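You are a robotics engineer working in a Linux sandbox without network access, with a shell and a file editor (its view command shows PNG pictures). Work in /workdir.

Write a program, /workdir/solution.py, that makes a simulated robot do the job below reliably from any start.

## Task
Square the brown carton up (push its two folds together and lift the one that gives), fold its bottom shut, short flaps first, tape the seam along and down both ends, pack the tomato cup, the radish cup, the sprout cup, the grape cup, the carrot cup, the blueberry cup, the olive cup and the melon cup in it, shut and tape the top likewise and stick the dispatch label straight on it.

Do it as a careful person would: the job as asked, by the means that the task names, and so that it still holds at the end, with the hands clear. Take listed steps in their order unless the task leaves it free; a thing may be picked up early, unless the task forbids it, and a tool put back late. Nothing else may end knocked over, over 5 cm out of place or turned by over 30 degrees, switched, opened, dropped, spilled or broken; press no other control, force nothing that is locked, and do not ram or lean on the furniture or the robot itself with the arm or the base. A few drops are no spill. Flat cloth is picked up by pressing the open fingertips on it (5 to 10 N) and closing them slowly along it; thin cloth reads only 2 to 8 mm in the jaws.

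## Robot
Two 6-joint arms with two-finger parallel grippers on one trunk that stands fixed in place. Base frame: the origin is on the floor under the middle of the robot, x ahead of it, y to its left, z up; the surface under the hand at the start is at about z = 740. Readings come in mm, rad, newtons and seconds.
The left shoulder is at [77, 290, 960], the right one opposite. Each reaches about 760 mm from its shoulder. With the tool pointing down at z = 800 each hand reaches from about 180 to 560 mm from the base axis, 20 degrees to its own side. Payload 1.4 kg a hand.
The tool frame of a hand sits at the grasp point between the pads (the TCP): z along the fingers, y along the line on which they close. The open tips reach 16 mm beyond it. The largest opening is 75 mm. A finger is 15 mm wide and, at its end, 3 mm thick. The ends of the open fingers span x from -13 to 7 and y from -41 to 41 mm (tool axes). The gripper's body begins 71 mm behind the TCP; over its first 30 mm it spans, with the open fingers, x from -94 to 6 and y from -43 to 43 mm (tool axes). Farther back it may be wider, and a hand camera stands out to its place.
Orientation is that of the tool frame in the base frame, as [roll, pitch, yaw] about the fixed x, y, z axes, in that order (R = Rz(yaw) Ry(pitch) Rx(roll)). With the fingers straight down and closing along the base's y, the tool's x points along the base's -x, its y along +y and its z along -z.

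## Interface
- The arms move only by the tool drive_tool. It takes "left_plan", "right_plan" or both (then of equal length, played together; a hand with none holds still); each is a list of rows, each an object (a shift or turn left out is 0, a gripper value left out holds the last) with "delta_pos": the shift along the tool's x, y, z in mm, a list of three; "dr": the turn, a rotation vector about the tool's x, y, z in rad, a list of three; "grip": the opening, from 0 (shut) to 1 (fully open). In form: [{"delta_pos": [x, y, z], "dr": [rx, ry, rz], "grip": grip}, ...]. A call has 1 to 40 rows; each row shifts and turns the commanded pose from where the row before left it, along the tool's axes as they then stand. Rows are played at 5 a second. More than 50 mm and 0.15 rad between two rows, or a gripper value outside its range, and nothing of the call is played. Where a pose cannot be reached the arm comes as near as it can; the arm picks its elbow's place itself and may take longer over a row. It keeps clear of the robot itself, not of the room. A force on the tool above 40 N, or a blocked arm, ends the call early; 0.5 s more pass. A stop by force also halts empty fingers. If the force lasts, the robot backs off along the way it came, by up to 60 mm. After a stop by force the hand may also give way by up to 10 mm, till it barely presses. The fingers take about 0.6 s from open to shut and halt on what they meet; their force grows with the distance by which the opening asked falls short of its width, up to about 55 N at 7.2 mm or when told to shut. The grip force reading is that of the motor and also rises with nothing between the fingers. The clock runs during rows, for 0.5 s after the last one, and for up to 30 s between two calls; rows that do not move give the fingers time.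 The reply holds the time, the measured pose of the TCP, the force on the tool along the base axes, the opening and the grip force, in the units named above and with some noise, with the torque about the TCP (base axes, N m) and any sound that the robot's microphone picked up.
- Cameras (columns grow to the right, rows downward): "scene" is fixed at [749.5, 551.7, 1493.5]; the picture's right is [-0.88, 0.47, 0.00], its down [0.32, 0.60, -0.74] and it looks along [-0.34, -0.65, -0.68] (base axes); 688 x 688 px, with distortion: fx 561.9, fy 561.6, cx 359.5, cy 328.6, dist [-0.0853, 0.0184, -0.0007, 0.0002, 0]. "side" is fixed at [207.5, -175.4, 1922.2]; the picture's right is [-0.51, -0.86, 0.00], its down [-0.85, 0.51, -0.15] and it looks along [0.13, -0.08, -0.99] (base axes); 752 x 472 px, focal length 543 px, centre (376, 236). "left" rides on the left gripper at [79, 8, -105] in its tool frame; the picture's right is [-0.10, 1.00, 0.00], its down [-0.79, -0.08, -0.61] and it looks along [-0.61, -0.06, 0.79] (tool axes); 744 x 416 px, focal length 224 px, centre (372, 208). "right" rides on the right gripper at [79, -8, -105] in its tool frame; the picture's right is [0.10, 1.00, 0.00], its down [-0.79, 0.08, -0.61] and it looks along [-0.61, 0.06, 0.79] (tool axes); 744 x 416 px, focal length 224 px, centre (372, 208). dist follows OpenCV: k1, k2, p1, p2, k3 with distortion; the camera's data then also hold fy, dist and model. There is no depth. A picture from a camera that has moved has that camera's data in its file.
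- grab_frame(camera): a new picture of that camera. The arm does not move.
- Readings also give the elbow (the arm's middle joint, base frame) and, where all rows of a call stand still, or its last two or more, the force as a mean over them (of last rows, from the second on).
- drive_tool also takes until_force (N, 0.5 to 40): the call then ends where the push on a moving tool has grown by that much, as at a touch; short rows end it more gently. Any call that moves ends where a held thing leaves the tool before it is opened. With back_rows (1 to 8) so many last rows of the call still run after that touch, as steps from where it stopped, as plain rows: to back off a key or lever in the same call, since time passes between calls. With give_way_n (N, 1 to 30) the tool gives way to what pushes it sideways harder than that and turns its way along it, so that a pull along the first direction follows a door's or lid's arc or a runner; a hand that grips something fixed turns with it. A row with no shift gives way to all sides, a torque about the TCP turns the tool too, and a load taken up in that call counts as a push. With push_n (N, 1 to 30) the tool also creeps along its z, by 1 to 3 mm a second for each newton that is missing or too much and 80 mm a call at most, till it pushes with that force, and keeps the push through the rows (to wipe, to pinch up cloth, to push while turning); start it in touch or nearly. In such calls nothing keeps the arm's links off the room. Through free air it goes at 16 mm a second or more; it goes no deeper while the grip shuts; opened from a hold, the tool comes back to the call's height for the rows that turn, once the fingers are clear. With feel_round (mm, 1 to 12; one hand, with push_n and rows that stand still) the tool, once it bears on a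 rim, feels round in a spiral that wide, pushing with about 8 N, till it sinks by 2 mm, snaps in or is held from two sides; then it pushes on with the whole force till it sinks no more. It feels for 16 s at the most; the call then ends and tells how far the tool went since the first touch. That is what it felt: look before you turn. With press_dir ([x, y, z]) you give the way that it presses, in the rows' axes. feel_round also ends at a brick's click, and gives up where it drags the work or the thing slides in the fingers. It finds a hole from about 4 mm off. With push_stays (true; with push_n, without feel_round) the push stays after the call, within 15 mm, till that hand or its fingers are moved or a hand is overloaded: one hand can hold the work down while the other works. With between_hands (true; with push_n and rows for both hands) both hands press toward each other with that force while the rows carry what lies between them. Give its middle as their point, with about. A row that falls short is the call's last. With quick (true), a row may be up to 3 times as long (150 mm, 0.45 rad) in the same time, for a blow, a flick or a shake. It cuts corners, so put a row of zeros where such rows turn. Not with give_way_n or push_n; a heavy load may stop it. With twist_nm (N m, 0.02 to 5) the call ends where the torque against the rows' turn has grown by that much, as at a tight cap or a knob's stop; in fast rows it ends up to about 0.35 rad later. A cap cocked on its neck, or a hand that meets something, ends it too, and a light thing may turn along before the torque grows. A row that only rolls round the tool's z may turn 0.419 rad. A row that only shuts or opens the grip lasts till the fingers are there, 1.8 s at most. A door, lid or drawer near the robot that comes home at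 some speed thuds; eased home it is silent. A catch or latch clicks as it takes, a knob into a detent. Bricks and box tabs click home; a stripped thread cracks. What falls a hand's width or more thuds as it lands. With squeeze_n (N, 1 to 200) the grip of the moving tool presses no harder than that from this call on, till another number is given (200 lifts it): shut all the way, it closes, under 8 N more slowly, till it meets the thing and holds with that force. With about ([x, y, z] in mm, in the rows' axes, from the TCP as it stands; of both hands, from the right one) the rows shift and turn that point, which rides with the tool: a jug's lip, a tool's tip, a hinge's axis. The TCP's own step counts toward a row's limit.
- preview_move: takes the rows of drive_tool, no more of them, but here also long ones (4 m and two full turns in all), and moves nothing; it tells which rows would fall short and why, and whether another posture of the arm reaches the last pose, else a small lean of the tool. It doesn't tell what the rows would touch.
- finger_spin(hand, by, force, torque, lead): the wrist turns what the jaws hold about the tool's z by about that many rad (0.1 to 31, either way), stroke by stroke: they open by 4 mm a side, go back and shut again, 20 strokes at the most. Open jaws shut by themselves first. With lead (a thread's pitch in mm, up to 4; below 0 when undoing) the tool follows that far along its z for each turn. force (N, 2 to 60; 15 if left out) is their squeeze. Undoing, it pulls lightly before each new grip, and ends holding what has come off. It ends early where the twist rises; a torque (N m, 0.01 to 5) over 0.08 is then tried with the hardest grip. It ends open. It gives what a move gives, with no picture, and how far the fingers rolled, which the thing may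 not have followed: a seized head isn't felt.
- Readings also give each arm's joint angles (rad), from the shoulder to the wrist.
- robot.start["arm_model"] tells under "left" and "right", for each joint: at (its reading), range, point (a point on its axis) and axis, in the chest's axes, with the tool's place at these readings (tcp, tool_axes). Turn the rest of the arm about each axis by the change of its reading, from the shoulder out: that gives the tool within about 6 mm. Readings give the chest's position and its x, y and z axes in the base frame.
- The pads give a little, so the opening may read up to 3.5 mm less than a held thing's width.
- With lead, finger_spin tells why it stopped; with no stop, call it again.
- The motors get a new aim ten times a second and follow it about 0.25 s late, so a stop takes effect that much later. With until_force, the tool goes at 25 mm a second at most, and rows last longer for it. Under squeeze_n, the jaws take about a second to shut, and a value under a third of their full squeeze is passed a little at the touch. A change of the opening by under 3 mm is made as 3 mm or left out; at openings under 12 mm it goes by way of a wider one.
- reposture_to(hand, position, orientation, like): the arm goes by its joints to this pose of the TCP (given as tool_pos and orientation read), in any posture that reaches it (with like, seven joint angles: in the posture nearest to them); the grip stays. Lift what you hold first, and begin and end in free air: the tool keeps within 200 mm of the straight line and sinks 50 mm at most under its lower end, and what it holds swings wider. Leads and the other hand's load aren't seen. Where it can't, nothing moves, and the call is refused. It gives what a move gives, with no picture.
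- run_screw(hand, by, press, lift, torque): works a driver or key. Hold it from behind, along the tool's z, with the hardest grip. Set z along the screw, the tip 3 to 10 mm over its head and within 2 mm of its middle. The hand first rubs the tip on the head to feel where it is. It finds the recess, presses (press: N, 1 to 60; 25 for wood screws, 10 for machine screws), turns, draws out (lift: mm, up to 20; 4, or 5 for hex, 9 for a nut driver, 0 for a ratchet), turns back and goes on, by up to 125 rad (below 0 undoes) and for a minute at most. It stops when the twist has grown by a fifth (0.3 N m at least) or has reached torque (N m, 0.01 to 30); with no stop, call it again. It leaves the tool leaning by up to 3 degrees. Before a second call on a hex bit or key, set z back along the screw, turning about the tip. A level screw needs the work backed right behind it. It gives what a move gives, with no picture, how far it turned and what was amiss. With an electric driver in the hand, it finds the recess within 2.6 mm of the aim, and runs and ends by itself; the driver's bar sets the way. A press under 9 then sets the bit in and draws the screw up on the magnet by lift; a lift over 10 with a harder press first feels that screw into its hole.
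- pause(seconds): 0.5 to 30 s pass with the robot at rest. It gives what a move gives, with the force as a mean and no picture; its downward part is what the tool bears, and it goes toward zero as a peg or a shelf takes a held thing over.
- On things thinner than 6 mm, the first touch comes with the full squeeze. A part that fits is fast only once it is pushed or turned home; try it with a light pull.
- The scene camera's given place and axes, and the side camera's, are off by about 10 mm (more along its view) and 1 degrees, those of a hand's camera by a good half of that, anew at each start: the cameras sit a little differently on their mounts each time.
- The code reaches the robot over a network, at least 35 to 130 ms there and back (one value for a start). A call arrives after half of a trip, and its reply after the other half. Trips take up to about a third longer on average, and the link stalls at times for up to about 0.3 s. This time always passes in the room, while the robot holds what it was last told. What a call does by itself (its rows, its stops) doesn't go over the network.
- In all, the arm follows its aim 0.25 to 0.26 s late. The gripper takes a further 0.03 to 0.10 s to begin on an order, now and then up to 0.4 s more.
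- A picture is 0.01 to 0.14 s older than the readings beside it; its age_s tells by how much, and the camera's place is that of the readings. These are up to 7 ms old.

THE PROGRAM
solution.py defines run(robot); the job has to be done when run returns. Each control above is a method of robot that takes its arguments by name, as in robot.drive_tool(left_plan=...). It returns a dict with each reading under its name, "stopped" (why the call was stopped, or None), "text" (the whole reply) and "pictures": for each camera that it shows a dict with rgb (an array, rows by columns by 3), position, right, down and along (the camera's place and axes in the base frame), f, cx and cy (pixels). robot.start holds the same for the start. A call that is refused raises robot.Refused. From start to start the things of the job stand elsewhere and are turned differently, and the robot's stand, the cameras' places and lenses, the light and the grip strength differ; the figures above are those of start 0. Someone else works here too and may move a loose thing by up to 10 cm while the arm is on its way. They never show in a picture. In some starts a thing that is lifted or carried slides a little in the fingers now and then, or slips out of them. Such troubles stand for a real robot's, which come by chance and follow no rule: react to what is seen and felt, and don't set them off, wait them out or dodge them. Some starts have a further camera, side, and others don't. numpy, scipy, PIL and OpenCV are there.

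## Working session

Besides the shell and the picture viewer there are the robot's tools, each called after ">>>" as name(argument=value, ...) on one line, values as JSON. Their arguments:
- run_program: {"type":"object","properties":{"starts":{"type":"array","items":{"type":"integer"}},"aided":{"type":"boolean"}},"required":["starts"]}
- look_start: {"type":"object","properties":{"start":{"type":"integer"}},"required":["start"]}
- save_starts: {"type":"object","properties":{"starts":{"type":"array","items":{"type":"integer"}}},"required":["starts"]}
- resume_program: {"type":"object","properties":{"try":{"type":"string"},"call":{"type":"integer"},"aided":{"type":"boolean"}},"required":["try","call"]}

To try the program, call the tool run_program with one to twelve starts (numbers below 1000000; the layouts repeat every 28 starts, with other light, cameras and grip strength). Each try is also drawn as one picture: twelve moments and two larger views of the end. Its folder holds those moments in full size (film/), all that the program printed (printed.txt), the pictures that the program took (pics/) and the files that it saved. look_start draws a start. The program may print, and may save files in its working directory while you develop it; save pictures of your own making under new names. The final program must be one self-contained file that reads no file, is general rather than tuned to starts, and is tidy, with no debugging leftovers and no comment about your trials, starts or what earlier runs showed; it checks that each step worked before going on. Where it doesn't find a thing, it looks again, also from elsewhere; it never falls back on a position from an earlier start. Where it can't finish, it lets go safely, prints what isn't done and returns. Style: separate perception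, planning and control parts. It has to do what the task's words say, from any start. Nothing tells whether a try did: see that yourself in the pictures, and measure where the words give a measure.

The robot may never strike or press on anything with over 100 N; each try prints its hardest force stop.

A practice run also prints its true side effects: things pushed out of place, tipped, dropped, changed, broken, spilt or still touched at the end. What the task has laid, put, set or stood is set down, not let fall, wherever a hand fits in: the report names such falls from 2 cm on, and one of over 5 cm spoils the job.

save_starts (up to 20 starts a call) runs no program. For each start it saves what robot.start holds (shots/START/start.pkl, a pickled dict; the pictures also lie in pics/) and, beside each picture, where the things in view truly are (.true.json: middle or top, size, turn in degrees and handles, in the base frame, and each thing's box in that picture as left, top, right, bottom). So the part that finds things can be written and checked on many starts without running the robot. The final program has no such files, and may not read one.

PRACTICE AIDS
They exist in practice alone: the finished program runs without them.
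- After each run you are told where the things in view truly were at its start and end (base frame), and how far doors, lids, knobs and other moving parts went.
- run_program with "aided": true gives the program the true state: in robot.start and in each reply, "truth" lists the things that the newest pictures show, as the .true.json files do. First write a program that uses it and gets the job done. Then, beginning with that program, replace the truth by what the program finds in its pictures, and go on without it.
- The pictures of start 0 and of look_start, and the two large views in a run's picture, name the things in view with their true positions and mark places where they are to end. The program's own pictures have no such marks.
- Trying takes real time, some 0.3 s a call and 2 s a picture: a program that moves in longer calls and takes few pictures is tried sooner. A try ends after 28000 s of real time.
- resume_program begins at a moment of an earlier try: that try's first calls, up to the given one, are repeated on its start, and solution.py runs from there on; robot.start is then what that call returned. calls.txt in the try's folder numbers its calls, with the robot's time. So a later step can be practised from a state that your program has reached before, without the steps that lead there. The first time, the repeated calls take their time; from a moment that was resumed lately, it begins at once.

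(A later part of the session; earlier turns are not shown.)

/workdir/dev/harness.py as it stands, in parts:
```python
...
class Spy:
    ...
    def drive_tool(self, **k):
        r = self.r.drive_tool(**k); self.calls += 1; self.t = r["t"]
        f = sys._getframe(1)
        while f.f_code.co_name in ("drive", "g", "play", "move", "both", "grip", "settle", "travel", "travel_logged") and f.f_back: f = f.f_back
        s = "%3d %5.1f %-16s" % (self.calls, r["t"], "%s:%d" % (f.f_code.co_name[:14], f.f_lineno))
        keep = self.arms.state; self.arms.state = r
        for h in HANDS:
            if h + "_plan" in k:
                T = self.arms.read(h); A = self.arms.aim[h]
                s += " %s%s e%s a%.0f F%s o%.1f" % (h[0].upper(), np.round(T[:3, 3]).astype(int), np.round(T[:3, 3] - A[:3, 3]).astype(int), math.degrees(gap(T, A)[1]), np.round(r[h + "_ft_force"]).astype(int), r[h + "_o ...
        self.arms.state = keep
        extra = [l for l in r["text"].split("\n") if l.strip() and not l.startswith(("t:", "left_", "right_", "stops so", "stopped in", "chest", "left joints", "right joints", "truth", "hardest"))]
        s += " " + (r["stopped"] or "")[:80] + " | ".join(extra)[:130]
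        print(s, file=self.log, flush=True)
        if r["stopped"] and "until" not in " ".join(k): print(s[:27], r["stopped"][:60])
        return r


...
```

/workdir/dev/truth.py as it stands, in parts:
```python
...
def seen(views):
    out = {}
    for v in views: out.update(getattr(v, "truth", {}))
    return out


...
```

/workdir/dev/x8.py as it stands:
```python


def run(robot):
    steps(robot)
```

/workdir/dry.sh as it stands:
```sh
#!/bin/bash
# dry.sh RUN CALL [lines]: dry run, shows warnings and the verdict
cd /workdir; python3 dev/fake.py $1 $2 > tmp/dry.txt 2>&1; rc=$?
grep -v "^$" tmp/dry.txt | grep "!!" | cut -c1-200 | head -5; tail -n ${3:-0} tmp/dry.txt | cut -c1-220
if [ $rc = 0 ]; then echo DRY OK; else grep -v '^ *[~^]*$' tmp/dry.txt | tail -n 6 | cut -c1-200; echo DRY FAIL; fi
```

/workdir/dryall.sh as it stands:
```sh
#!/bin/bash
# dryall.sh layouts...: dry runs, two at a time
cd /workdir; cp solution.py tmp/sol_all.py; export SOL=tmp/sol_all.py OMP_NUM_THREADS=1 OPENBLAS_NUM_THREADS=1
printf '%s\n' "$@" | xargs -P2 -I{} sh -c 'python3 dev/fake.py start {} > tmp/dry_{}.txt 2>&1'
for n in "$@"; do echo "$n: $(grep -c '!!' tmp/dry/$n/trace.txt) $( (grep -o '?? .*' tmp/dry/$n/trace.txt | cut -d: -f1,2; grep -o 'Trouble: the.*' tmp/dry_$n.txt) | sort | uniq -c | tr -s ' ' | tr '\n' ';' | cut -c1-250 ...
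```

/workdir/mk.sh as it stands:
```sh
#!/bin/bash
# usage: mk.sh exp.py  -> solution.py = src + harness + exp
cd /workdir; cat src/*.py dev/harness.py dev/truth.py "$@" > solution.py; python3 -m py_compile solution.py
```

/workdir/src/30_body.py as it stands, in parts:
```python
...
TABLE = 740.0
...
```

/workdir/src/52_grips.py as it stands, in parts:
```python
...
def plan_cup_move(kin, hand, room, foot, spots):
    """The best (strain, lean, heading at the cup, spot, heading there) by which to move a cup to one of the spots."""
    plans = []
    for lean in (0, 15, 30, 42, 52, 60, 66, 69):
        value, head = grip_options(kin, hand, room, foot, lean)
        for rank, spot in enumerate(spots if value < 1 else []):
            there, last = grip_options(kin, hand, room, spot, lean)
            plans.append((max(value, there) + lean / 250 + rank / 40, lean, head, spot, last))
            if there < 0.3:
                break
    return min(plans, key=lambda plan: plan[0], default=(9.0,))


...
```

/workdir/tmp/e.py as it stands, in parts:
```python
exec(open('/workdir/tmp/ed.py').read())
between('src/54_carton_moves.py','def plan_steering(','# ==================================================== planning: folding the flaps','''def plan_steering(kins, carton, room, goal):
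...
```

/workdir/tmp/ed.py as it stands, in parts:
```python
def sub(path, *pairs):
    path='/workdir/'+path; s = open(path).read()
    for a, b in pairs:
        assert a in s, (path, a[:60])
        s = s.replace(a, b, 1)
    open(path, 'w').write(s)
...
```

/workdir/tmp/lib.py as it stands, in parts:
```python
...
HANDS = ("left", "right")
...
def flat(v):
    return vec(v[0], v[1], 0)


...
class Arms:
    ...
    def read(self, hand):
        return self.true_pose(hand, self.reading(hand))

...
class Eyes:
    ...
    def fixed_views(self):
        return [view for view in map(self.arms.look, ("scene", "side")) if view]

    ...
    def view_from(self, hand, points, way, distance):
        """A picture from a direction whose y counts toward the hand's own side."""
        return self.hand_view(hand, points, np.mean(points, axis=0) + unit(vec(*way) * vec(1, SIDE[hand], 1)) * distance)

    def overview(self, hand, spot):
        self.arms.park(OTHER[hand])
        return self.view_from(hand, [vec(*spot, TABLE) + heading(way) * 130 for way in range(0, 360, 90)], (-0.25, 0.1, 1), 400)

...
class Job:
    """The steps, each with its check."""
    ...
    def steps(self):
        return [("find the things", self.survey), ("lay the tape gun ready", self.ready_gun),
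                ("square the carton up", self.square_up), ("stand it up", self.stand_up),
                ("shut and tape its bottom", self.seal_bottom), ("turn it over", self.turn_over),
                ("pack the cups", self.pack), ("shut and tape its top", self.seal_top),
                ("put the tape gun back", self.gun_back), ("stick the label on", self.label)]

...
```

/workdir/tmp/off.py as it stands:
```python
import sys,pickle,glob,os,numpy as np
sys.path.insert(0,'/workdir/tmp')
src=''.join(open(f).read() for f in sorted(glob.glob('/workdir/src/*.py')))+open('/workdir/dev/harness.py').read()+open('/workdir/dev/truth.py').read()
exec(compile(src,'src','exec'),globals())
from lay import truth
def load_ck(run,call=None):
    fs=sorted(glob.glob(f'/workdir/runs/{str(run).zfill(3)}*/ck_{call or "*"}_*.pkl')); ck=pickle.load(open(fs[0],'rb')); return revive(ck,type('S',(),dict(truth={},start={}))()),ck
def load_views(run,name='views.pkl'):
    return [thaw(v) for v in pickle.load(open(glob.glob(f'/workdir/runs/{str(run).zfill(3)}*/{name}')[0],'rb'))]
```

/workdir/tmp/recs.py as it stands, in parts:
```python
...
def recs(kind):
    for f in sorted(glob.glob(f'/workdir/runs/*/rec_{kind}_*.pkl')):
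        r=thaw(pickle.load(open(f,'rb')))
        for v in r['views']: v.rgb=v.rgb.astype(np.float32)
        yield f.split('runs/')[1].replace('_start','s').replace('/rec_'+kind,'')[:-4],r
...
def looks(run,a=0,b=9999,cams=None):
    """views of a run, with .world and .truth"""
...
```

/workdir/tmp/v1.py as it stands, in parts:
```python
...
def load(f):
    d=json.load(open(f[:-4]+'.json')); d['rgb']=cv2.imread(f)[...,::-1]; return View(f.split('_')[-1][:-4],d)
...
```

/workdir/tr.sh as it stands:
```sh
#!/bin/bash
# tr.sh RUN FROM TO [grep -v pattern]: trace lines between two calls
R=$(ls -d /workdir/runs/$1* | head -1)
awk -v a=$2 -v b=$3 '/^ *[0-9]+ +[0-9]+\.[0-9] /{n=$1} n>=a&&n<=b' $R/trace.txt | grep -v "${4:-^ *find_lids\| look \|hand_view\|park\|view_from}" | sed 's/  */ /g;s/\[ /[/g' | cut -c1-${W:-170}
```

```bash
cd /workdir && python3 - <<'E'
exec(open('/workdir/tmp/ed.py').read())
sub('src/52_grips.py',("for lean in (0, 15, 30, 42, 52, 60, 66, 69):","for lean in (-15, 0, 15, 30, 42, 52, 60, 66, 69):"),("+ lean / 250 + rank","+ abs(lean) / 250 + rank"))
sub('dev/harness.py',('"drive", "g", "play", "move",','"drive", "g", "play", "follow", "move",'))
E
./mk.sh dev/x8.py; (./dryall.sh $(seq 0 27) > tmp/dryall.txt 2>&1 &) ; cat src/44_outlines.py src/46_finding.py; sed -n '1,/^LID_COLOURS/p' src/40_views.py
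```

```text
# ------------------------------------------------------------- the materials

def cardboard(view):
    red = view.hues()[..., 0]
    return ramp(red, 0.015, 0.085) * ramp(red, 0.62, 0.5)


def wood(view):
    red, blue = np.moveaxis(view.hues(), -1, 0)
    return ramp(red, -0.07, -0.03) * ramp(blue, 0.13, 0.07)


def red_plastic(view):
    red, blue = np.moveaxis(view.hues(), -1, 0)
    return ramp(red, 0.08, 0.4) * ramp(blue, -0.05, 0.1)


def brown_tape(view):
    red, blue = np.moveaxis(view.hues(), -1, 0)
    return ramp(red, 0.2, 0.28) * ramp(blue, -0.15, -0.25)


def white_paper(view):
    return ramp(view.rgb.min(2), 70, 130) * ramp(view.hues()[..., 1], 0.08, 0.2)


def dark_plastic(view):
    return ramp(view.rgb.max(2), 100, 65) * ramp(view.hues()[..., 1], 0.08, 0.2)


# ------------------------------------------------- fitting boxes to the pictures

def first_hits(eye, points, shapes):
    """For the rays from an eye through points: how far off the first box is, and the normal of that face."""
    axes, halves = np.array([T[:3, :3] for T, _, _ in shapes]), np.array([half for _, half, _ in shapes])[:, None]
    start = np.einsum("sj,sjk->sk", eye - np.array([T[:3, 3] for T, _, _ in shapes]), axes)[:, None]
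    way = (points - eye) / np.linalg.norm(points - eye, axis=1, keepdims=True) @ axes + 1e-9
    near, far = (-np.sign(way) * halves - start) / way, (np.sign(way) * halves - start) / way
    depths = np.where((near.max(2) < far.min(2)) & (near.max(2) > 0), near.max(2), 1e4)
    first = depths.argmin(0)
    return depths.min(0), axes[first, :, near[first, np.arange(len(points))].argmax(1)]


def edge_points(shapes):
    """Points along the longer edges of boxes, and the ways that the edges run there."""
    points, ways = [], []
    for T, half, _ in shapes:
        for axis in np.flatnonzero(half > 8):
            steps = np.linspace(-1, 1, 2 * max(2, int(half[axis] / 7)) + 1)[1::2]
            local = np.array([np.insert(corner, axis, 0) for corner in itertools.product((-1.0, 1.0), repeat=2)])
            points.append(apply(T, (local[:, None] + steps[:, None] * np.eye(3)[axis]).reshape(-1, 3) * half))
            ways.append(np.tile(T[:3, axis], (len(points[-1]), 1)))
    return np.vstack(points), np.vstack(ways)


class Outline:
    """The edges of some boxes that a picture shows, and how much it looks like an edge beside each of them."""

    def __init__(self, view, material):
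        self.view = view
        self.images = np.dstack([material(view), np.log(view.rgb.sum(2) + 20)]).astype(np.float32)

    def trace(self, shapes, points, ways, offsets):
        """Gives the points that count, their outward normals, which are on the rim, and at the offsets how much it
        looks like such an edge, and like any edge."""
        view = self.view
        rays = points - view.eye
        distances, across = np.linalg.norm(rays, axis=1), np.cross(ways, rays)
        slants = np.linalg.norm(across, axis=1)
        keep = np.flatnonzero(view.shows(points, 4) & (slants > 0.3 * distances))
        keep = keep[first_hits(view.eye, points[keep], [(T, half - 0.4, r) for T, half, r in shapes])[0] > distances[keep] - 2]
        points, ways, across = points[keep], ways[keep], across[keep] / slants[keep, None]
        depths, normals = zip(*[first_hits(view.eye, points + across * off, shapes) for off in (-5, -0.8, 0.8, 5)])
        hit = np.array(depths) < 1e4
        ahead, behind = hit[1] & ~hit[2] & ~hit[3], hit[2] & ~hit[1] & ~hit[0]
        inner = hit[0] & hit[3] & ((np.abs((normals[0] * normals[3]).sum(1)) < 0.9) | (np.abs(depths[0] - depths[3]) > 40))
        across[behind] *= -1
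        rim, counts = ahead | behind, ahead | behind | inner
        if not counts.any():
            return keep[counts], across[counts], rim[counts], np.zeros((0, len(offsets), 2))
        lines = points[counts, None] + across[counts, None] * offsets[:, None]
        pixels = [view.project(lines + ways[counts, None] * off) for off in (-4, -2, 0, 2, 4)]
        profiles = np.mean([view.at(p, self.images) for p in pixels], axis=0)
        blur = max(1.5, 1.2 * np.median(distances[keep]) / view.focal[0])
        slopes = gaussian_filter1d(profiles, 0.6 * blur / (offsets[1] - offsets[0]), axis=1, order=1) * 2.5 * blur / (offsets[1] - offsets[0])
        stuff, light = np.clip(-slopes[..., 0], 0, 1), ramp(np.abs(slopes[..., 1]), 0.06, 0.6)
        looks = np.where(rim[counts, None], stuff * (0.7 + 0.3 * light) + 0.08 * light, 0.4 * light)
        return keep[counts], across[counts], rim[counts], np.dstack([looks, np.maximum(looks, 0.4 * light)]) * view.inside(pixels[2])[..., None]


def fit_shapes(outlines, model, spread, reaches=(36, 20, 10, 7)):
    """Finds the parameters, near 0, with which a model's boxes match the pictures. Also gives the share of the rim
    that was found, and by how much the edges found outweigh those missed. Each picture may be a little off as a whole."""
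    size = len(spread)
    spread = np.concatenate([spread] + [[outline.view.doubt] * 2 for outline in outlines])
    x = np.zeros(len(spread))
    for reach in reaches:
        shapes, offsets, before = model(x[:size]), np.linspace(-reach - 5, reach + 5, 61), x
        points, ways = edge_points(shapes)
        moves = np.array([edge_points(model(x[:size] + 0.1 * e))[0] - points for e in np.eye(size)]) / 0.1
        J, rims, looks = [], [], []
        for k, outline in enumerate(outlines):
            keep, normals, rim, look = outline.trace(shapes, points, ways, offsets)
            rows = np.zeros((len(keep), len(x)))
            rows[:, :size] = np.einsum("pnk,nk->np", moves[:, keep], normals)
            rows[:, size + 2 * k:size + 2 * k + 2] = normals @ outline.view.T[:3, :2]
            J, rims, looks = J + [rows], rims + [rim], looks + [look]
        J, rims, looks = np.vstack(J), np.concatenate(rims), np.vstack(looks)
        base = J[:, :size] @ before[:size]
        for scale in np.geomspace(reach / 2, max(1.5, reach / 5), 8):
            near = np.exp(-0.5 * ((offsets - (J @ x - base)[:, None]) / scale) ** 2) * looks[..., 0] ** 2
            best = near.max(1)
            targets = base + near @ offsets / (near.sum(1) + 1e-9)
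            weights = best / (best + 0.1) / max(4.0, scale) ** 2
            x = np.linalg.solve(J.T * weights @ J + np.diag(spread ** -2.0), J.T @ (weights * targets))
    found, edgy = (looks * (np.abs(offsets - (J @ x - base)[:, None]) < 3)[..., None]).max(1, initial=0).T
    edgy = ramp(edgy, 0.03, 0.25)
    return x[:size], float(((found > 0.25) & rims).sum() / (rims.sum() + 5)), float(np.where(rims, 3 * edgy - 3, edgy - 0.4).sum())


def nudged(T, x):
    """A pose, shifted over the table by x[0] and x[1] and turned by x[2]."""
    return pose(turn(Z, x[2]) @ T[:3, :3], T[:3, 3] + vec(x[0], x[1], 0))


def fit_carton(views, *beliefs):
    """The carton as the pictures show it, near the belief that fits best, and the share of its rim that was found.
    The first belief has the benefit of the doubt."""
    outlines, fits = [Outline(view, cardboard) for view in views], []
    for belief in beliefs:
        def carton(x, belief=belief):
            return belief.but(nudged(belief.T, x), belief.skew + x[3]).set_down().but(
                **{side: belief.upper[side] + change for side, change in zip(SIDES, x[4:])})

        flaps = [12.0 if 10 < belief.upper[side] < 85 else 3.0 for side in SIDES]
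        x, share, evidence = fit_shapes(outlines, lambda x: carton(x).shapes(), vec(25, 25, 6, 10 if belief.skew > 5 else 0.3, *flaps))
        fits.append((evidence - 12 * len(fits[:1]), carton(x), share))
    return max(fits, key=lambda fit: fit[0])[1:]


# ------------------------------------------------- finding things on the table

class Plan:
    """How much the points of a level plane look like a material, as the median of the pictures that show them."""

    STEP = 4.0

    def __init__(self, views, material, height, low=(-200, -1000), high=(1100, 1000)):
        self.grid = plane_grid(low, high, self.STEP, height)
        layers = []
        for view in views:
            shown = view.shows(self.grid[::3, ::3]) & (view.grain(self.grid[::3, ::3]) < 7)
            shown = shown.repeat(3, 0).repeat(3, 1)[:self.grid.shape[0], :self.grid.shape[1]]
            layers.append(np.where(shown, view.at(view.project(self.grid), material(view).astype(np.float32)), 2))
        layers = np.sort(layers, axis=0)
        count = (layers < 2).sum(0)
        middle = np.take_along_axis(layers, np.array([np.maximum(count - 1, 0) // 2, count // 2]), 0).mean(0)
        self.seen, self.values = count > 0, np.where(count > 0, middle, 0).astype(np.float32)

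    def means(self, region, yaw, reach):
        """The mean over a region (a test of x and y), for each place that its origin could have."""
        steps = np.arange(-(reach // self.STEP), reach // self.STEP + 1) * self.STEP
        x, y = np.meshgrid(steps, steps, indexing="ij")
        kernel = region(x * cosd(yaw) + y * sind(yaw), y * cosd(yaw) - x * sind(yaw)).astype(np.float32)
        return cv2.filter2D(self.values, -1, kernel / kernel.sum(), borderType=cv2.BORDER_CONSTANT)

    def over(self, table, margin):
        T, half, _ = table
        return (np.abs((self.grid - T[:3, 3]) @ T[:3, :2]) < half[:2] - margin).all(-1)

    def best(self, score, yaws):
        """The pose with the highest score, and that score."""
        yaw, scores = max(((yaw, score(yaw)) for yaw in yaws), key=lambda pair: pair[1].max())
        return pose(turn(Z, yaw), self.grid[np.unravel_index(scores.argmax(), scores.shape)]), float(scores.max())


def oblong(half_x, half_y, middle=(0, 0), hollow=0.0):
    """The test for a rectangle, or for a band of that width around it."""
    def test(x, y):
        out = np.maximum(np.abs(x - middle[0]) - half_x, np.abs(y - middle[1]) - half_y)
        return (out > 4) & (out < 4 + hollow) if hollow else out < 0
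    return test


def around(guess):
    """The part of the table to search for a thing that is known to be near a pose, or anywhere."""
    return () if guess is None else (guess[:2, 3] - 330, guess[:2, 3] + 330)


def find_flat_carton(views):
    half = HALF_LENGTH + HALF_WIDTH, HALF_HEIGHT + FLAP
    plan = Plan(views, cardboard, TABLE + 8)
    T, score = plan.best(lambda yaw: plan.means(oblong(*half), yaw, 260) - plan.means(oblong(*half, hollow=30), yaw, 300),
                         range(-175, -5, 5))
    carton, share = fit_carton(views, lying_carton(flat(T[:3, 3]) + Z * TABLE - T[:3, 0] * half[0], T[:3, 0], 2))
    return carton if score > 0.5 and share > 0.6 else None


def find_gun(views, guess=None):
    """The tape gun that lies on the table, by its red handle and the red hub of its roll."""
    handle, hub = (Plan(views, red_plastic, TABLE + GUN_HEIGHT + up, *around(guess)) for up in (8, HUB[2]))
    G, score = handle.best(lambda yaw: np.minimum(
        handle.means(oblong(60, 10, (5, 0)), yaw, 70) - handle.means(oblong(60, 22, hollow=12), yaw, 90),
        hub.means(lambda x, y: np.hypot(x - HUB[0], y - HUB[1]) < 32, yaw, 170)), range(-180, 180, 4))
    G[2, 3] = TABLE + GUN_HEIGHT
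    x, share, _ = fit_shapes([Outline(view, red_plastic) for view in views], lambda x: red_parts(nudged(G, x)),
                             vec(8, 8, 4), (14, 8, 5))
    return nudged(G, x) if score > 0.4 and share > 0.45 else None


def find_label(views, table, guess=None):
    """The label on its feeder, as white paper with a dark border on three sides."""
    paper, dark = (Plan(views, material, TABLE + FEEDER_HEIGHT, *around(guess)) for material in (white_paper, dark_plastic))
    L, score = paper.best(lambda yaw: paper.over(table, 30) * paper.means(oblong(*LABEL_HALF), yaw, 72) * dark.means(
        lambda x, y: oblong(*LABEL_HALF, hollow=16)(x, y) & (y > -28), yaw, 100), range(-170, 20, 5))
    x, share, _ = fit_shapes([Outline(view, white_paper) for view in views], lambda x: feeder_shapes(nudged(L, x))[1:],
                          vec(8, 8, 4), (9, 5, 4))
    return nudged(L, x) if score > 0.35 and share > 0.5 else None


def find_table(views, carton):
    """The table top that the carton lies on, as a flat box."""
    plan = Plan(views, wood, TABLE)
    points, gains = plan.grid[::3, ::3].reshape(-1, 3), ((plan.values - 0.55) * plan.seen)[::3, ::3].ravel()

    def top(x):
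        return box(pose(turn(Z, x[0])) @ pose(None, [(x[1] + x[2]) / 2, (x[3] + x[4]) / 2, TABLE]), [(x[2] - x[1]) / 2, (x[4] - x[3]) / 2, 0])

    def cost(x):
        T, half, _ = top(x)
        return -gains @ ramp((half[:2] - np.abs((points - T[:3, 3]) @ T[:3, :2])).min(1), -8, 8)

    seeds = [(yaw, *(c[0] + vec(-150, 350)), *(c[1] + vec(-500, 500)))
             for yaw in range(-60, 61, 15) for c in [carton.T[:3, 3] @ turn(Z, yaw)]]
    return top(minimise(cost, [minimise(cost, seeds, (4, 50, 70, 70, 70), 40)[0]], (1, 10, 30, 20, 20), 30)[0])


def find_leaflet(views, table):
    """The leaflet that leans on the table, by the white edge that it stands on."""
    plan = Plan(views, white_paper, TABLE + 8)
    on_table = plan.over(table, 60)
    L, score = plan.best(lambda yaw: on_table * (plan.means(oblong(14, LEAFLET_HALF[1], (12, 0)), yaw, 220) - plan.means(
        oblong(14, LEAFLET_HALF[1], (12, 0), 24), yaw, 260) * 0.5 - plan.means(oblong(12, LEAFLET_HALF[1], (-18, 0)), yaw, 220)),
        bearing(table[0][:3, 0]) + np.arange(-20, 21, 4))
    return [box(L @ pose(turn(Y, LEAFLET_LEAN)) @ pose(None, Z * (LEAFLET_HALF[2] - 8)), LEAFLET_HALF + 6)] if score > 0.25 else []


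def median_look(views, material, points):
    """How much points look like a material to the pictures that show them; NaN where none does."""
    looks = np.ma.array([view.at(view.project(points), material(view).astype(np.float32)) for view in views],
                        mask=[~view.shows(points) for view in views])
    return np.ma.median(looks, axis=0).filled(np.nan)


def tape_cover(views, carton):
    """The shares of the seam, and of the top 30 mm of the right wall, that are seen to be under tape."""
    top, end = HALF_HEIGHT + BOARD / 2, HALF_LENGTH + BOARD
    stretches = [(Z, [[x, 0, top] for x in range(-105, 116, 10)]), (X, [[end, 0, top - down] for down in range(10, 31, 5)])]
    covers = []
    for normal, line in stretches:
        points = apply(carton.T, np.array(line)[:, None] + Y * vec(-8, 0, 8)[:, None]).reshape(-1, 3)
        facing = [view for view in views if unit(view.eye - points.mean(0)) @ carton.T[:3, :3] @ normal > 0.25]
        looks = median_look(facing, brown_tape, points) if facing else np.full(1, np.nan)
        covers.append(np.mean(looks[~np.isnan(looks)] > 0.4) if np.isnan(looks).mean() < 0.6 else np.nan)
    return np.array(covers)


def find_stuck_label(views, spot):
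    """The label on the carton's top."""
    paper = Plan(views, white_paper, spot[2, 3], *around(spot))
    top = box(spot, [170, 170, 0])
    L, score = paper.best(lambda yaw: paper.over(top, 0) * (paper.means(oblong(*LABEL_HALF), yaw, 72) - paper.means(
        oblong(*LABEL_HALF, hollow=12), yaw, 100)), bearing(spot[:3, 0]) + np.arange(-45, 46, 3))
    x, share, _ = fit_shapes([Outline(view, white_paper) for view in views], lambda x: [box(nudged(L, x), [*LABEL_HALF, 0.5])],
                          vec(8, 8, 4), (9, 5, 4))
    return nudged(L, x) if score > 0.35 and share > 0.5 else None


# ===================================================== perception: pictures

TABLE_HUES = vec(0.11, -0.33)


class View:
    """A picture, with the lens and the pose of the camera that took it."""

    def __init__(self, camera, picture):
        self.camera = camera
        self.rgb = np.asarray(picture["rgb"], np.float32)
        self.rgb *= 200 / max(float(np.percentile(self.rgb[::4, ::4], 98)), 5.0)
        self.focal = vec(picture["f"], picture.get("fy", picture["f"]))
        self.centre = vec(picture["cx"], picture["cy"])
        self.dist = np.array(picture.get("dist", np.zeros(5)), float)
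        self.T = self.given = pose(axes_zx(picture["along"], picture["right"]), picture["position"])
        self.joints = self.torques = self.mount = None
        self.robot, self.tint, self.doubt = np.zeros((0, 4)), TABLE_HUES, 2.0

    @property
    def eye(self):
        return self.T[:3, 3]

    def hues(self):
        """How much redder and how much bluer than the table each pixel is. Shade does not change these."""
        smooth = np.log(cv2.GaussianBlur(self.rgb, (0, 0), 0.7) + 3)
        return (smooth[..., ::2] - smooth[..., 1:2] - self.tint).astype(np.float32)

    def shows(self, points, margin=2.0):
        """Which points are in the picture and not behind the robot's arms."""
        return self.inside(self.project(points), margin) & ~screened(self.eye, points, self.robot)

    def project(self, points, T=None):
        """The pixels of points; those behind the camera or far off its axis land outside the picture."""
        T = self.T if T is None else T
        local = (np.asarray(points, float) - T[:3, 3]) @ T[:3, :3]
        depth = np.maximum(local[..., 2], 1e-3)
        x, y = np.clip(local[..., 0] / depth, -3, 3), np.clip(local[..., 1] / depth, -3, 3)
        if self.dist.any():
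            k1, k2, p1, p2, k3 = self.dist
            r = x * x + y * y
            s = 1 + r * (k1 + r * (k2 + r * k3))
            x, y = x * s + 2 * p1 * x * y + p2 * (r + 2 * x * x), y * s + p1 * (r + 2 * y * y) + 2 * p2 * x * y
        return np.stack([x, y], -1) * self.focal + self.centre

    def on_plane(self, pixel, height):
        """Where the ray through a pixel meets a level plane."""
        K = np.array([[self.focal[0], 0, self.centre[0]], [0, self.focal[1], self.centre[1]], [0, 0, 1]])
        xy = cv2.undistortPoints(np.array(pixel, float).reshape(1, 1, 2), K, self.dist).ravel()
        ray = self.T[:3, :3] @ np.append(xy, 1)
        return self.eye + ray * (height - self.eye[2]) / ray[2]

    def inside(self, pixels, margin=2.0):
        size = vec(*self.rgb.shape[1::-1])
        return ((pixels > margin) & (pixels < size - margin)).all(-1)

    def at(self, pixels, image=None):
        """The picture's values at pixels, an array of any shape."""
        image = self.rgb if image is None else image
        rows = pixels.reshape(-1, pixels.shape[-2] if pixels.ndim > 2 else 1, 2).astype(np.float32) - 0.5
        values = cv2.remap(image, rows, None, cv2.INTER_LINEAR, borderMode=cv2.BORDER_REPLICATE)
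        return values.reshape(pixels.shape[:-1] + image.shape[2:])

    def grain(self, points):
        """The mm that a pixel covers at points of a level plane, in its coarser direction."""
        ray = np.asarray(points, float) - self.eye
        return np.abs(ray @ self.T[:3, 2]) / self.focal[0] * np.linalg.norm(ray, axis=-1) / np.maximum(-ray[..., 2], 1)


def ramp(value, low, high):
    return np.clip((value - low) / (high - low), 0, 1)


def plane_grid(low, high, step, height):
    x, y = np.meshgrid(np.arange(low[0], high[0], step), np.arange(low[1], high[1], step), indexing="ij")
    return np.stack([x, y, np.full_like(x, height)], -1).astype(float)


def disc(radius):
    return cv2.getStructuringElement(cv2.MORPH_ELLIPSE, (2 * radius + 1, 2 * radius + 1))


def peaks(score, least, radius, count):
    """The places of the highest local maxima of a map."""
    found = np.argwhere((score >= cv2.dilate(score, disc(radius))) & (score > least))
    return sorted(map(tuple, found), key=lambda at: -score[at])[:count]


# ------------------------------------------------------------------ the lids

STICKER_RADIUS = 19.4
LID_COLOURS = {"tomato": (0.66, 0.22, 0.18), "radish": (0.84, 0.44, 0.58), "sprout": (0.27, 0.51, 0.25),
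```

```bash
cd /workdir && cat tmp/recs.py; grep -l -i "slipped" runs/*/printed.txt | xargs grep -H -i -o "the [a-z]* has slipped[a-z ]*" | cut -c6-
```

```text
exec(open('/workdir/tmp/off.py').read())
def recs(kind):
    for f in sorted(glob.glob(f'/workdir/runs/*/rec_{kind}_*.pkl')):
        r=thaw(pickle.load(open(f,'rb')))
        for v in r['views']: v.rgb=v.rgb.astype(np.float32)
        yield f.split('runs/')[1].replace('_start','s').replace('/rec_'+kind,'')[:-4],r
def draw(v,shapes,col,im=None):
    im=np.clip(v.rgb,0,255).astype(np.uint8)[:,:,::-1].copy() if im is None else im
    for T,h,d in shapes:
        P=apply(T,h*np.array(list(itertools.product((-1,1),repeat=3))))
        for a in range(8):
            for b in (a^1,a^2,a^4):
                if a<b: cv2.polylines(im,[(v.project(np.linspace(P[a],P[b],6))*16-8).astype(np.int32)],False,col,1,cv2.LINE_AA,4)
    return im
def sheet(ims,cols,name='/workdir/tmp/m.png',sc=1):
    ims=[cv2.resize(i,None,fx=sc,fy=sc,interpolation=cv2.INTER_AREA if sc<1 else cv2.INTER_CUBIC) for i in ims]
    H=max(i.shape[0] for i in ims);W=max(i.shape[1] for i in ims); out=np.zeros(((len(ims)+cols-1)//cols*H,cols*W,3),np.uint8)
    for k,i in enumerate(ims): out[k//cols*H:k//cols*H+i.shape[0],k%cols*W:k%cols*W+i.shape[1]]=i
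    cv2.imwrite(name,out)
def crop(v,im,pts,size=370):
    p=v.project(pts); lo,hi=p.min(0)-25,p.max(0)+25; c=(lo+hi)/2; s=max(hi-lo)
    M=np.array([[size/s,0,size/2-c[0]*size/s],[0,size/s,size/2-c[1]*size/s]])
    return cv2.warpAffine(im,M,(size,size),flags=cv2.INTER_CUBIC)
from PIL import Image
def looks(run,a=0,b=9999,cams=None):
    """views of a run, with .world and .truth"""
    R=glob.glob(f'/workdir/runs/{str(run).zfill(3)}*')[0]; rs=[]; out=[]
    with open(R+'/looks.pkl','rb') as f:
        while True:
            try: rs.append(pickle.load(f))
            except EOFError: break
    pics=sorted(glob.glob(R+'/pics/*.png'),key=lambda p:int(os.path.basename(p).split('_')[0]))[-len(rs):]
    for r,p in zip(rs,pics):
        if not a<=r['view']['call']<=b or (cams and r['view']['camera'] not in cams): continue
        r=thaw(r); v=object.__new__(View); v.__dict__.update(r['view']); v.world=r['world']; assert v.camera in p,(p,v.camera)
        v.rgb=np.asarray(Image.open(p).convert('RGB'),np.float32); v.rgb*=200/max(float(np.percentile(v.rgb[::4,::4],98)),5.0); out.append(v)
    return out
View.tint=TABLE_HUES; View.doubt=2.0; View.robot=np.zeros((0,4))
```

```bash
cd /workdir && ls runs/08[3-9]*/ | grep -v "^rec_\|^ck_" | tr '\n' ' ' | cut -c1-600; echo; cat > tmp/t2.py <<'E'
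import sys; exec(open('/workdir/tmp/recs.py').read())
found=[]
for R in sorted(glob.glob('/workdir/runs/*/looks.pkl')):
    run=R.split('/')[3]; n=0; seen={}
    with open(R,'rb') as f:
        while True:
            try: r=pickle.load(f)
            except EOFError: break
            t=r['view'].get('truth') or {}
            for k,x in t.items():
                if k.endswith(' cup') and x.get('tilt',0)>45: seen.setdefault(k,[]).append((r['view']['call'],r['view']['camera'][0],x['centre'],x['yaw'],x['tilt']))
    for k,v in seen.items(): print(run,k,len(v),v[0],v[-1][0])
E
python3 tmp/t2.py; cat tmp/dryall.txt
```

```text
runs/083_start11/: calls.txt film film.png pics printed.txt solution.py trace.txt  runs/084_start11/: calls.txt film film.png pics printed.txt solution.py trace.txt  runs/085_start11/: calls.txt film film.png pics printed.txt solution.py trace.txt  runs/086_start11/: calls.txt film film.png pics printed.txt solution.py trace.txt  runs/087_start11/: calls.txt film film.png pics printed.txt solution.py trace.txt  runs/088_start11/: calls.txt film film.png pics printed.txt solution.py trace.txt  runs/089_start11/: calls.txt film film.png pics printed.txt solution.py trace.txt 
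```

```bash
cd /workdir && grep -h -i "left the tool" runs/08[45]*/trace.txt | cut -c1-100; ls runs/085*/ | grep rec_ | tr '\n' ' ' | cut -c1-500; echo; ls runs/085*/pics | wc -l; ls runs/085*/pics | sed -n 1,6p; cat runs/085*/printed.txt | cut -c1-300 | head
```

```text
rec_carton_469.pkl rec_carton_497.pkl rec_carton_542.pkl rec_carton_585.pkl 

50
520_side.json
520_side.png
525_left.json
525_left.png
526_scene.json
526_scene.png
  pack blueberry 0.24 11 0.0 j3 0.72 far flap/b65 8 arm 352
   4 True [  3.  59. -46.] [-2 58]
  pack olive 9.03 4 9.0 j3 0.66 near flap/b131 7 arm 315
  pack olive 0.21 11 0.0 j3 0.82 near flap/b131 8 arm 329
537 1015.8 reach_into_car:1669 L[382 -25 841] e[ 2  3 -1] a1 F[ 0  0 -3] o0.0 the left forearm leant on something, up to 9 N
   5 True [  2. -51. -46.] [ -3 -53]
  pack melon 9.11 27 9.0 j3 1.04 grape/b79 6 arm 353
  pack melon 0.46 27 0.0 j3 1.04 grape/b79 6 arm 353
   6 True [ 47.   2. -42.] [42  2]
== pack done: call 585, t 1083
```

```bash
cd /workdir && grep -h -i "slip\|left the tool" runs/08[2-4]*/trace.txt runs/08[2-4]*/printed.txt | cut -c1-130 | head -8; grep -l "tilt\": 9\|tilt': 9" runs/08*/pics/*.json 2>/dev/null | head -3; python3 - <<'E'
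exec(open('/workdir/tmp/recs.py').read())
for f in sorted(glob.glob('/workdir/runs/08*/rec_*.pkl')):
    r=pickle.load(open(f,'rb')); t=r.get('truth',{})
    l=[(k[:5],x['centre'],x['yaw'],x['tilt']) for k,x in t.items() if k.endswith(' cup') and x.get('tilt',0)>45]
    if l: print(f[14:],l,[v['d']['camera'] for v in r['views']])
E
```

```text
343 666.8 take_cup:1603    R[ 321 -526  872] e[-1 -2  0] a1 F[0 0 0] o36.2 stopped in row 4 (right hand): the held thing left the 
343 666.8 take_cup:1603    R[ 321 -526  872] e[-1 -2  0] a1 F[0 0 0] o36.2 stopped in row 4 (right hand): the held thing left the Traceback (most recent call last):
  File "<stdin>", line 4, in <module>
AttributeError: 'NoneType' object has no attribute 'items'
```

```bash
cd /workdir && cat tmp/dryall.txt; for r in 083 084; do W=110 ./tr.sh $r 343 352 "^ *find_lids" | cut -c1-110 | head -9; ls runs/$r*/pics | grep png | tr '\n' ' ' | cut -c1-400; echo; done; grep -h "radish" runs/084*/printed.txt | head -5 | cut -c1-200
```

```text
343 666.8 take_cup:1603 R[321 -526 872] e[-1 -2 0] a1 F[0 0 0] o36.2 stopped in row 4 (right hand): the held t
344 673.0 lower_into_car:1630 R[372 26 994] e[2 2 2] a1 F[0 0 -1] o0.4 
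345 675.1 lower_into_car:1631 R[366 60 897] e[-2 2 5] a1 F[-5 -4 1] o0.4 
346 675.9 lower_into_car:1632 R[367 58 894] e[-2 2 5] a1 F[0 0 2] o0.4 
347 678.5 lower_into_car:1634 R[366 64 803] e[-2 1 5] a1 F[0 -1 3] o0.4 
348 679.3 let_go:1418 R[365 64 802] e[-2 1 3] a1 F[-3 -2 2] o0.4 
349 680.7 let_go:1419 R[366 63 801] e[-1 0 2] a0 F[-1 -2 1] o61.4 
350 684.3 lower_into_car:1638 R[370 24 992] e[0 -1 0] a0 F[4 3 0] o61.4 
351 690.4 park:1426 R[132 -562 984] e[2 -1 -1] a0 F[2 -3 1] o61.4 
344_left.png 346_right.png 347_scene.png 348_side.png 360_left.png 361_scene.png 362_side.png 364_left.png 368_left.png 380_left.png 381_scene.png 382_side.png 385_right.png 388_right.png 402_left.png 403_scene.png 404_side.png 406_left.png 410_left.png 423_left.png 424_scene.png 425_side.png 427_left.png 429_left.png 434_left.png 444_left.png 446_left.png 451_left.png 462_left.png 466_left.png 47

343 681.6 look left btf=1 ltf=0 ftf=1 rtf=0 bw=87 ([478.0, -25.0, 790.0], -89.0, 90)
344 681.6 look scene btf=1 ltf=0 ftf=1 rtf=0 bw=87 ([478.0, -25.0, 790.0], -89.0, 90)
345 681.6 look side btf=1 ltf=0 ftf=1 rtf=0 bw=87 ([478.0, -25.0, 790.0], -89.0, 90)
346 689.6 park:1445 L[129 563 984] e[-1 3 -1] a1 F[1 4 2] o61.2 
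347 691.4 hand_view:1507 R[281 -528 966] e[-2 -2 0] a0 F[-4 4 -4] o0.0 
348 691.4 look right rtf=0 rw=92 ([478.0, -25.0, 790.0], -89.0, 90)
349 694.2 take_cup:1607 R[318 -526 863] e[-1 -2 -1] a0 F[-2 0 -3] o75.1 
350 695.2 take_cup:1608 R[318 -525 832] e[-1 -2 1] a0 F[-1 0 3] o75.1 
351 696.0 take_cup:1609 R[318 -524 831] e[-1 -2 0] a0 F[0 -2 2] o75.1 
361_left.png 362_scene.png 363_side.png 365_left.png 369_left.png 393_left.png 394_scene.png 395_side.png 398_right.png 402_right.png 421_left.png 422_scene.png 423_side.png 425_left.png 428_left.png 449_left.png 450_scene.png 451_side.png 453_left.png 457_left.png 476_left.png 477_scene.png 478_side.png 480_left.png 482_left.png 486_left.png 496_left.png 499_left.png 514_left.png 515_scene.png 51

  pack radish 0.24 42 0.0 j4 0.98 near flap/b21 9 arm 358
```

```bash
cd /workdir && python3 - <<'E'
import cv2,numpy as np,glob
P=glob.glob('runs/083*/pics')[0]
ims=[cv2.imread(P+'/'+n) for n in ('385_right.png','388_right.png')]
cv2.imwrite('tmp/m.png',np.vstack([i[60:380,100:640] for i in ims]))
E
```

```text
(no output)
```

View /workdir/tmp/m.png

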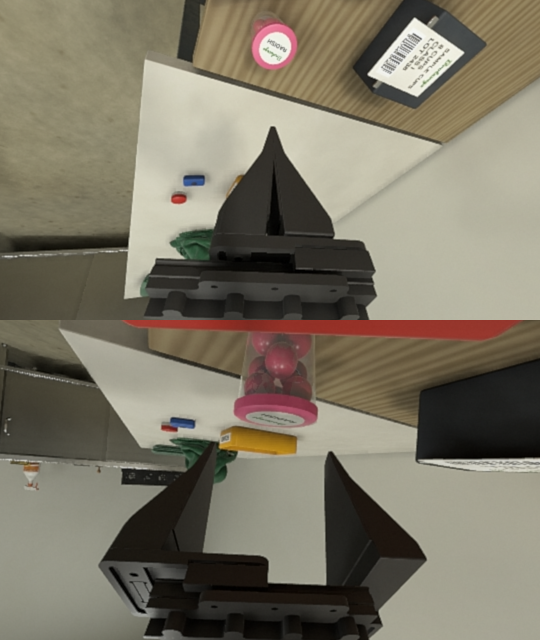

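```bash
cd /workdir && for i in $(seq 56); do [ -s tmp/dryall.txt ] && break; sleep 10; done; cat tmp/dryall.txt
```

```text
(no output)
```

```bash
cd /workdir && cat > dev/x10.py <<'E'


_free = Job.free_hands
def free_and_look(self):
    _free(self)
    e = sys.exc_info()[1]
    if isinstance(e, Slip):
        for hand in HANDS:
            if hand + " hand" in str(e):
                p = flat(self.arms.read(hand)[:3, 3]) + Z * TABLE
                self.eyes.overview(hand, p[:2]); self.eyes.view_from(hand, [p], (-0.3, 0.3, 1), 280); self.eyes.fixed_views()
Job.free_hands = free_and_look


def run(robot):
    steps(robot)
E
for i in $(seq 55); do [ -s tmp/dryall.txt ] && break; sleep 10; done; cat tmp/dryall.txt
```

```text
0: 0  3 Trouble: the carton's flaps are not in the fingers; FAILED in seal_top call 605 the carton does not slide t=1023
1: 0  3 Trouble: the carton's flaps are not in the fingers; FAILED in seal_top call 609 the carton does not slide t=999
2: 1  3 Trouble: the carton's flaps are not in the fingers; FAILED in seal_top call 595 the carton does not slide t=983
3: 0  FAILED in survey call 2 no part of the table is in reach of both hands t=7
4: 1  3 Trouble: the carton's flaps are not in the fingers; FAILED in seal_top call 619 the carton does not slide t=1020
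5: 0  3 Trouble: the carton's flaps are not in the fingers; FAILED in seal_top call 596 the carton does not slide t=988
6: 1  3 Trouble: the carton's flaps are not in the fingers; FAILED in seal_top call 610 the carton does not slide t=1013
7: 0  3 Trouble: the carton's flaps are not in the fingers; FAILED in seal_top call 610 the carton does not slide t=968
8: 0  3 Trouble: the carton's flaps are not in the fingers; FAILED in seal_top call 581 the carton does not slide t=970
9: 0  3 Trouble: the carton's flaps are not in the fingers; FAILED in seal_top call 580 the carton does not slide t=955
10: 0  3 Trouble: the carton's flaps are not in the fingers; FAILED in seal_top call 581 the carton does not slide t=975
11: 1  3 Trouble: the carton's flaps are not in the fingers; FAILED in seal_top call 588 the carton does not slide t=972
12: 0  3 Trouble: the carton's flaps are not in the fingers; FAILED in seal_top call 595 the carton does not slide t=990
13: 0  3 Trouble: the carton's flaps are not in the fingers; FAILED in seal_top call 578 the carton does not slide t=959
14: 0  3 Trouble: the carton's flaps are not in the fingers; FAILED in seal_top call 600 the carton does not slide t=1007
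15: 0  3 Trouble: the carton's flaps are not in the fingers; FAILED in seal_top call 553 the carton does not slide t=941
16: 0  3 Trouble: the carton's flaps are not in the fingers; FAILED in seal_top call 566 the carton does not slide t=951
17: 0  3 Trouble: the carton's flaps are not in the fingers; FAILED in seal_top call 565 the carton does not slide t=956
18: 2  3 Trouble: the carton's flaps are not in the fingers; FAILED in seal_top call 538 the carton does not slide t=926
19: 1  3 Trouble: the carton's flaps are not in the fingers; FAILED in seal_top call 593 the carton does not slide t=1007
20: 1  3 Trouble: the carton's flaps are not in the fingers; FAILED in seal_top call 608 the carton does not slide t=973
21: 1  3 Trouble: the carton's flaps are not in the fingers; FAILED in seal_top call 561 the carton does not slide t=951
22: 1  3 Trouble: the carton's flaps are not in the fingers; FAILED in seal_top call 566 the carton does not slide t=949
23: 1  3 Trouble: the carton's flaps are not in the fingers; FAILED in seal_top call 568 the carton does not slide t=953
24: 2  3 Trouble: the carton's flaps are not in the fingers; FAILED in seal_top call 580 the carton does not slide t=960
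25: 1  3 Trouble: the carton's flaps are not in the fingers; FAILED in seal_top call 564 the carton does not slide t=963
26: 1  3 Trouble: the carton's flaps are not in the fingers; FAILED in seal_top call 579 the carton does not slide t=973
27: 1  3 Trouble: the carton's flaps are not in the fingers; FAILED in seal_top call 610 the carton does not slide t=1011
```

```bash
cd /workdir && grep -n "co_name\|_getframe" dev/fake.py | cut -c1-220; cat tmp/dry/*/trace.txt | grep '!!' | sed 's/  */ /g' | cut -c1-130 | sort | head -24
```

```text
 67 93.7 pop:2401 R[ 472 -395 884] e[0 0 0] a0 F[0 0 0] o0.0 !! right margin 0.03 q=[-0.31, 0.98, 0.78, 1.51, 1.26, -0.42]
 70 101.9 hand_view:2058 R[ 282 -395 1007] e[0 0 0] a0 F[0 0 0] o0.0 !! right margin 0.04 q=[-0.34, 0.94, 0.84, 1.5, 1.23, -0.33]
 79 105.5 fetch:2391 L[441 154 847] e[0 0 0] a0 F[0 0 0] o0.0 R[ 433 -297 847] e[0 0 0] a0 F[0 0 0] o0.0 !! left margin 0.02 q=[0.
 81 110.7 pop:2401 R[ 472 -395 884] e[0 0 0] a0 F[0 0 0] o0.0 !! right margin 0.03 q=[-0.31, 0.99, 0.77, 1.51, 1.26, -0.42]
 84 118.9 hand_view:2058 R[ 282 -395 1007] e[0 0 0] a0 F[0 0 0] o0.0 !! right margin 0.04 q=[-0.34, 0.94, 0.83, 1.5, 1.23, -0.33]
436 791.9 lower_into_car:2301 L[406 -30 885] e[0 0 0] a0 F[0 0 0] o0.0 !! left margin 0.04 q=[0.83, 1.13, 0.46, 1.5, 1.65, -0.44]
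453 802.3 take_cup:2249 L[563 383 876] e[0 0 0] a0 F[0 0 0] o51.0 !! left margin 0.02 q=[-0.16, 1.16, 0.41, 1.37, 1.57, 0.0]
470 844.7 lower_into_car:2301 L[405 -30 885] e[0 0 0] a0 F[0 0 0] o0.0 !! left margin 0.03 q=[0.83, 1.13, 0.45, 1.51, 1.65, -0.44]
471 830.2 lower_into_car:2301 L[406 -30 885] e[0 0 0] a0 F[0 0 0] o0.0 !! left margin 0.04 q=[0.83, 1.13, 0.46, 1.5, 1.65, -0.44]
473 836.3 lower_into_car:2301 L[406 -30 885] e[0 0 0] a0 F[0 0 0] o0.0 !! left margin 0.04 q=[0.83, 1.12, 0.46, 1.5, 1.65, -0.45]
484 865.8 lower_into_car:2301 L[405 -29 885] e[0 0 0] a0 F[0 0 0] o0.0 !! left margin 0.03 q=[0.83, 1.13, 0.45, 1.51, 1.65, -0.44]
486 853.7 lower_into_car:2301 L[405 -30 885] e[0 0 0] a0 F[0 0 0] o0.0 !! left margin 0.03 q=[0.83, 1.13, 0.45, 1.51, 1.65, -0.44]
498 837.1 lower_into_car:2301 L[406 -30 885] e[0 0 0] a0 F[0 0 0] o0.0 !! left margin 0.04 q=[0.83, 1.12, 0.46, 1.5, 1.65, -0.45]
500 867.0 lower_into_car:2301 L[406 -30 885] e[0 0 0] a0 F[0 0 0] o0.0 !! left margin 0.04 q=[0.83, 1.13, 0.46, 1.5, 1.65, -0.45]
500 878.5 lower_into_car:2301 L[405 -30 885] e[0 0 0] a0 F[0 0 0] o0.0 !! left margin 0.03 q=[0.83, 1.13, 0.46, 1.5, 1.65, -0.44]
510 877.4 lower_into_car:2301 L[406 -30 885] e[0 0 0] a0 F[0 0 0] o0.0 !! left margin 0.03 q=[0.83, 1.13, 0.46, 1.5, 1.65, -0.44]
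```

```bash
cd /workdir && grep -n "f_back\|stack\|slide" dev/fake.py dev/truth.py | cut -c1-240
```

```text
dev/fake.py:7:HELD={'take_cup':51,'take_gun':22,'stand_up':2.7,'slide':2.7,'take_lying_cup':46}
dev/fake.py:34:                if 'grip' in r: self.s[h+'_opening']=r['grip']*75 or next((HELD[f.name] for f in traceback.extract_stack()[::-1][:7] if f.name in HELD),0)
```

```bash
cd /workdir && sed -i 's/\[::-1\]\[:7\]/[::-1][:9]/' dev/fake.py && ./mk.sh dev/x10.py && ./dry.sh start 4 1
```

```text
[survey 2] [ready_gun 19] [square_up 148] [stand_up 162] [seal_bottom 326] [turn_over 353] [pack 571] [seal_top 777] [gun_back 792] [label 817] t=1445
DRY OK
```

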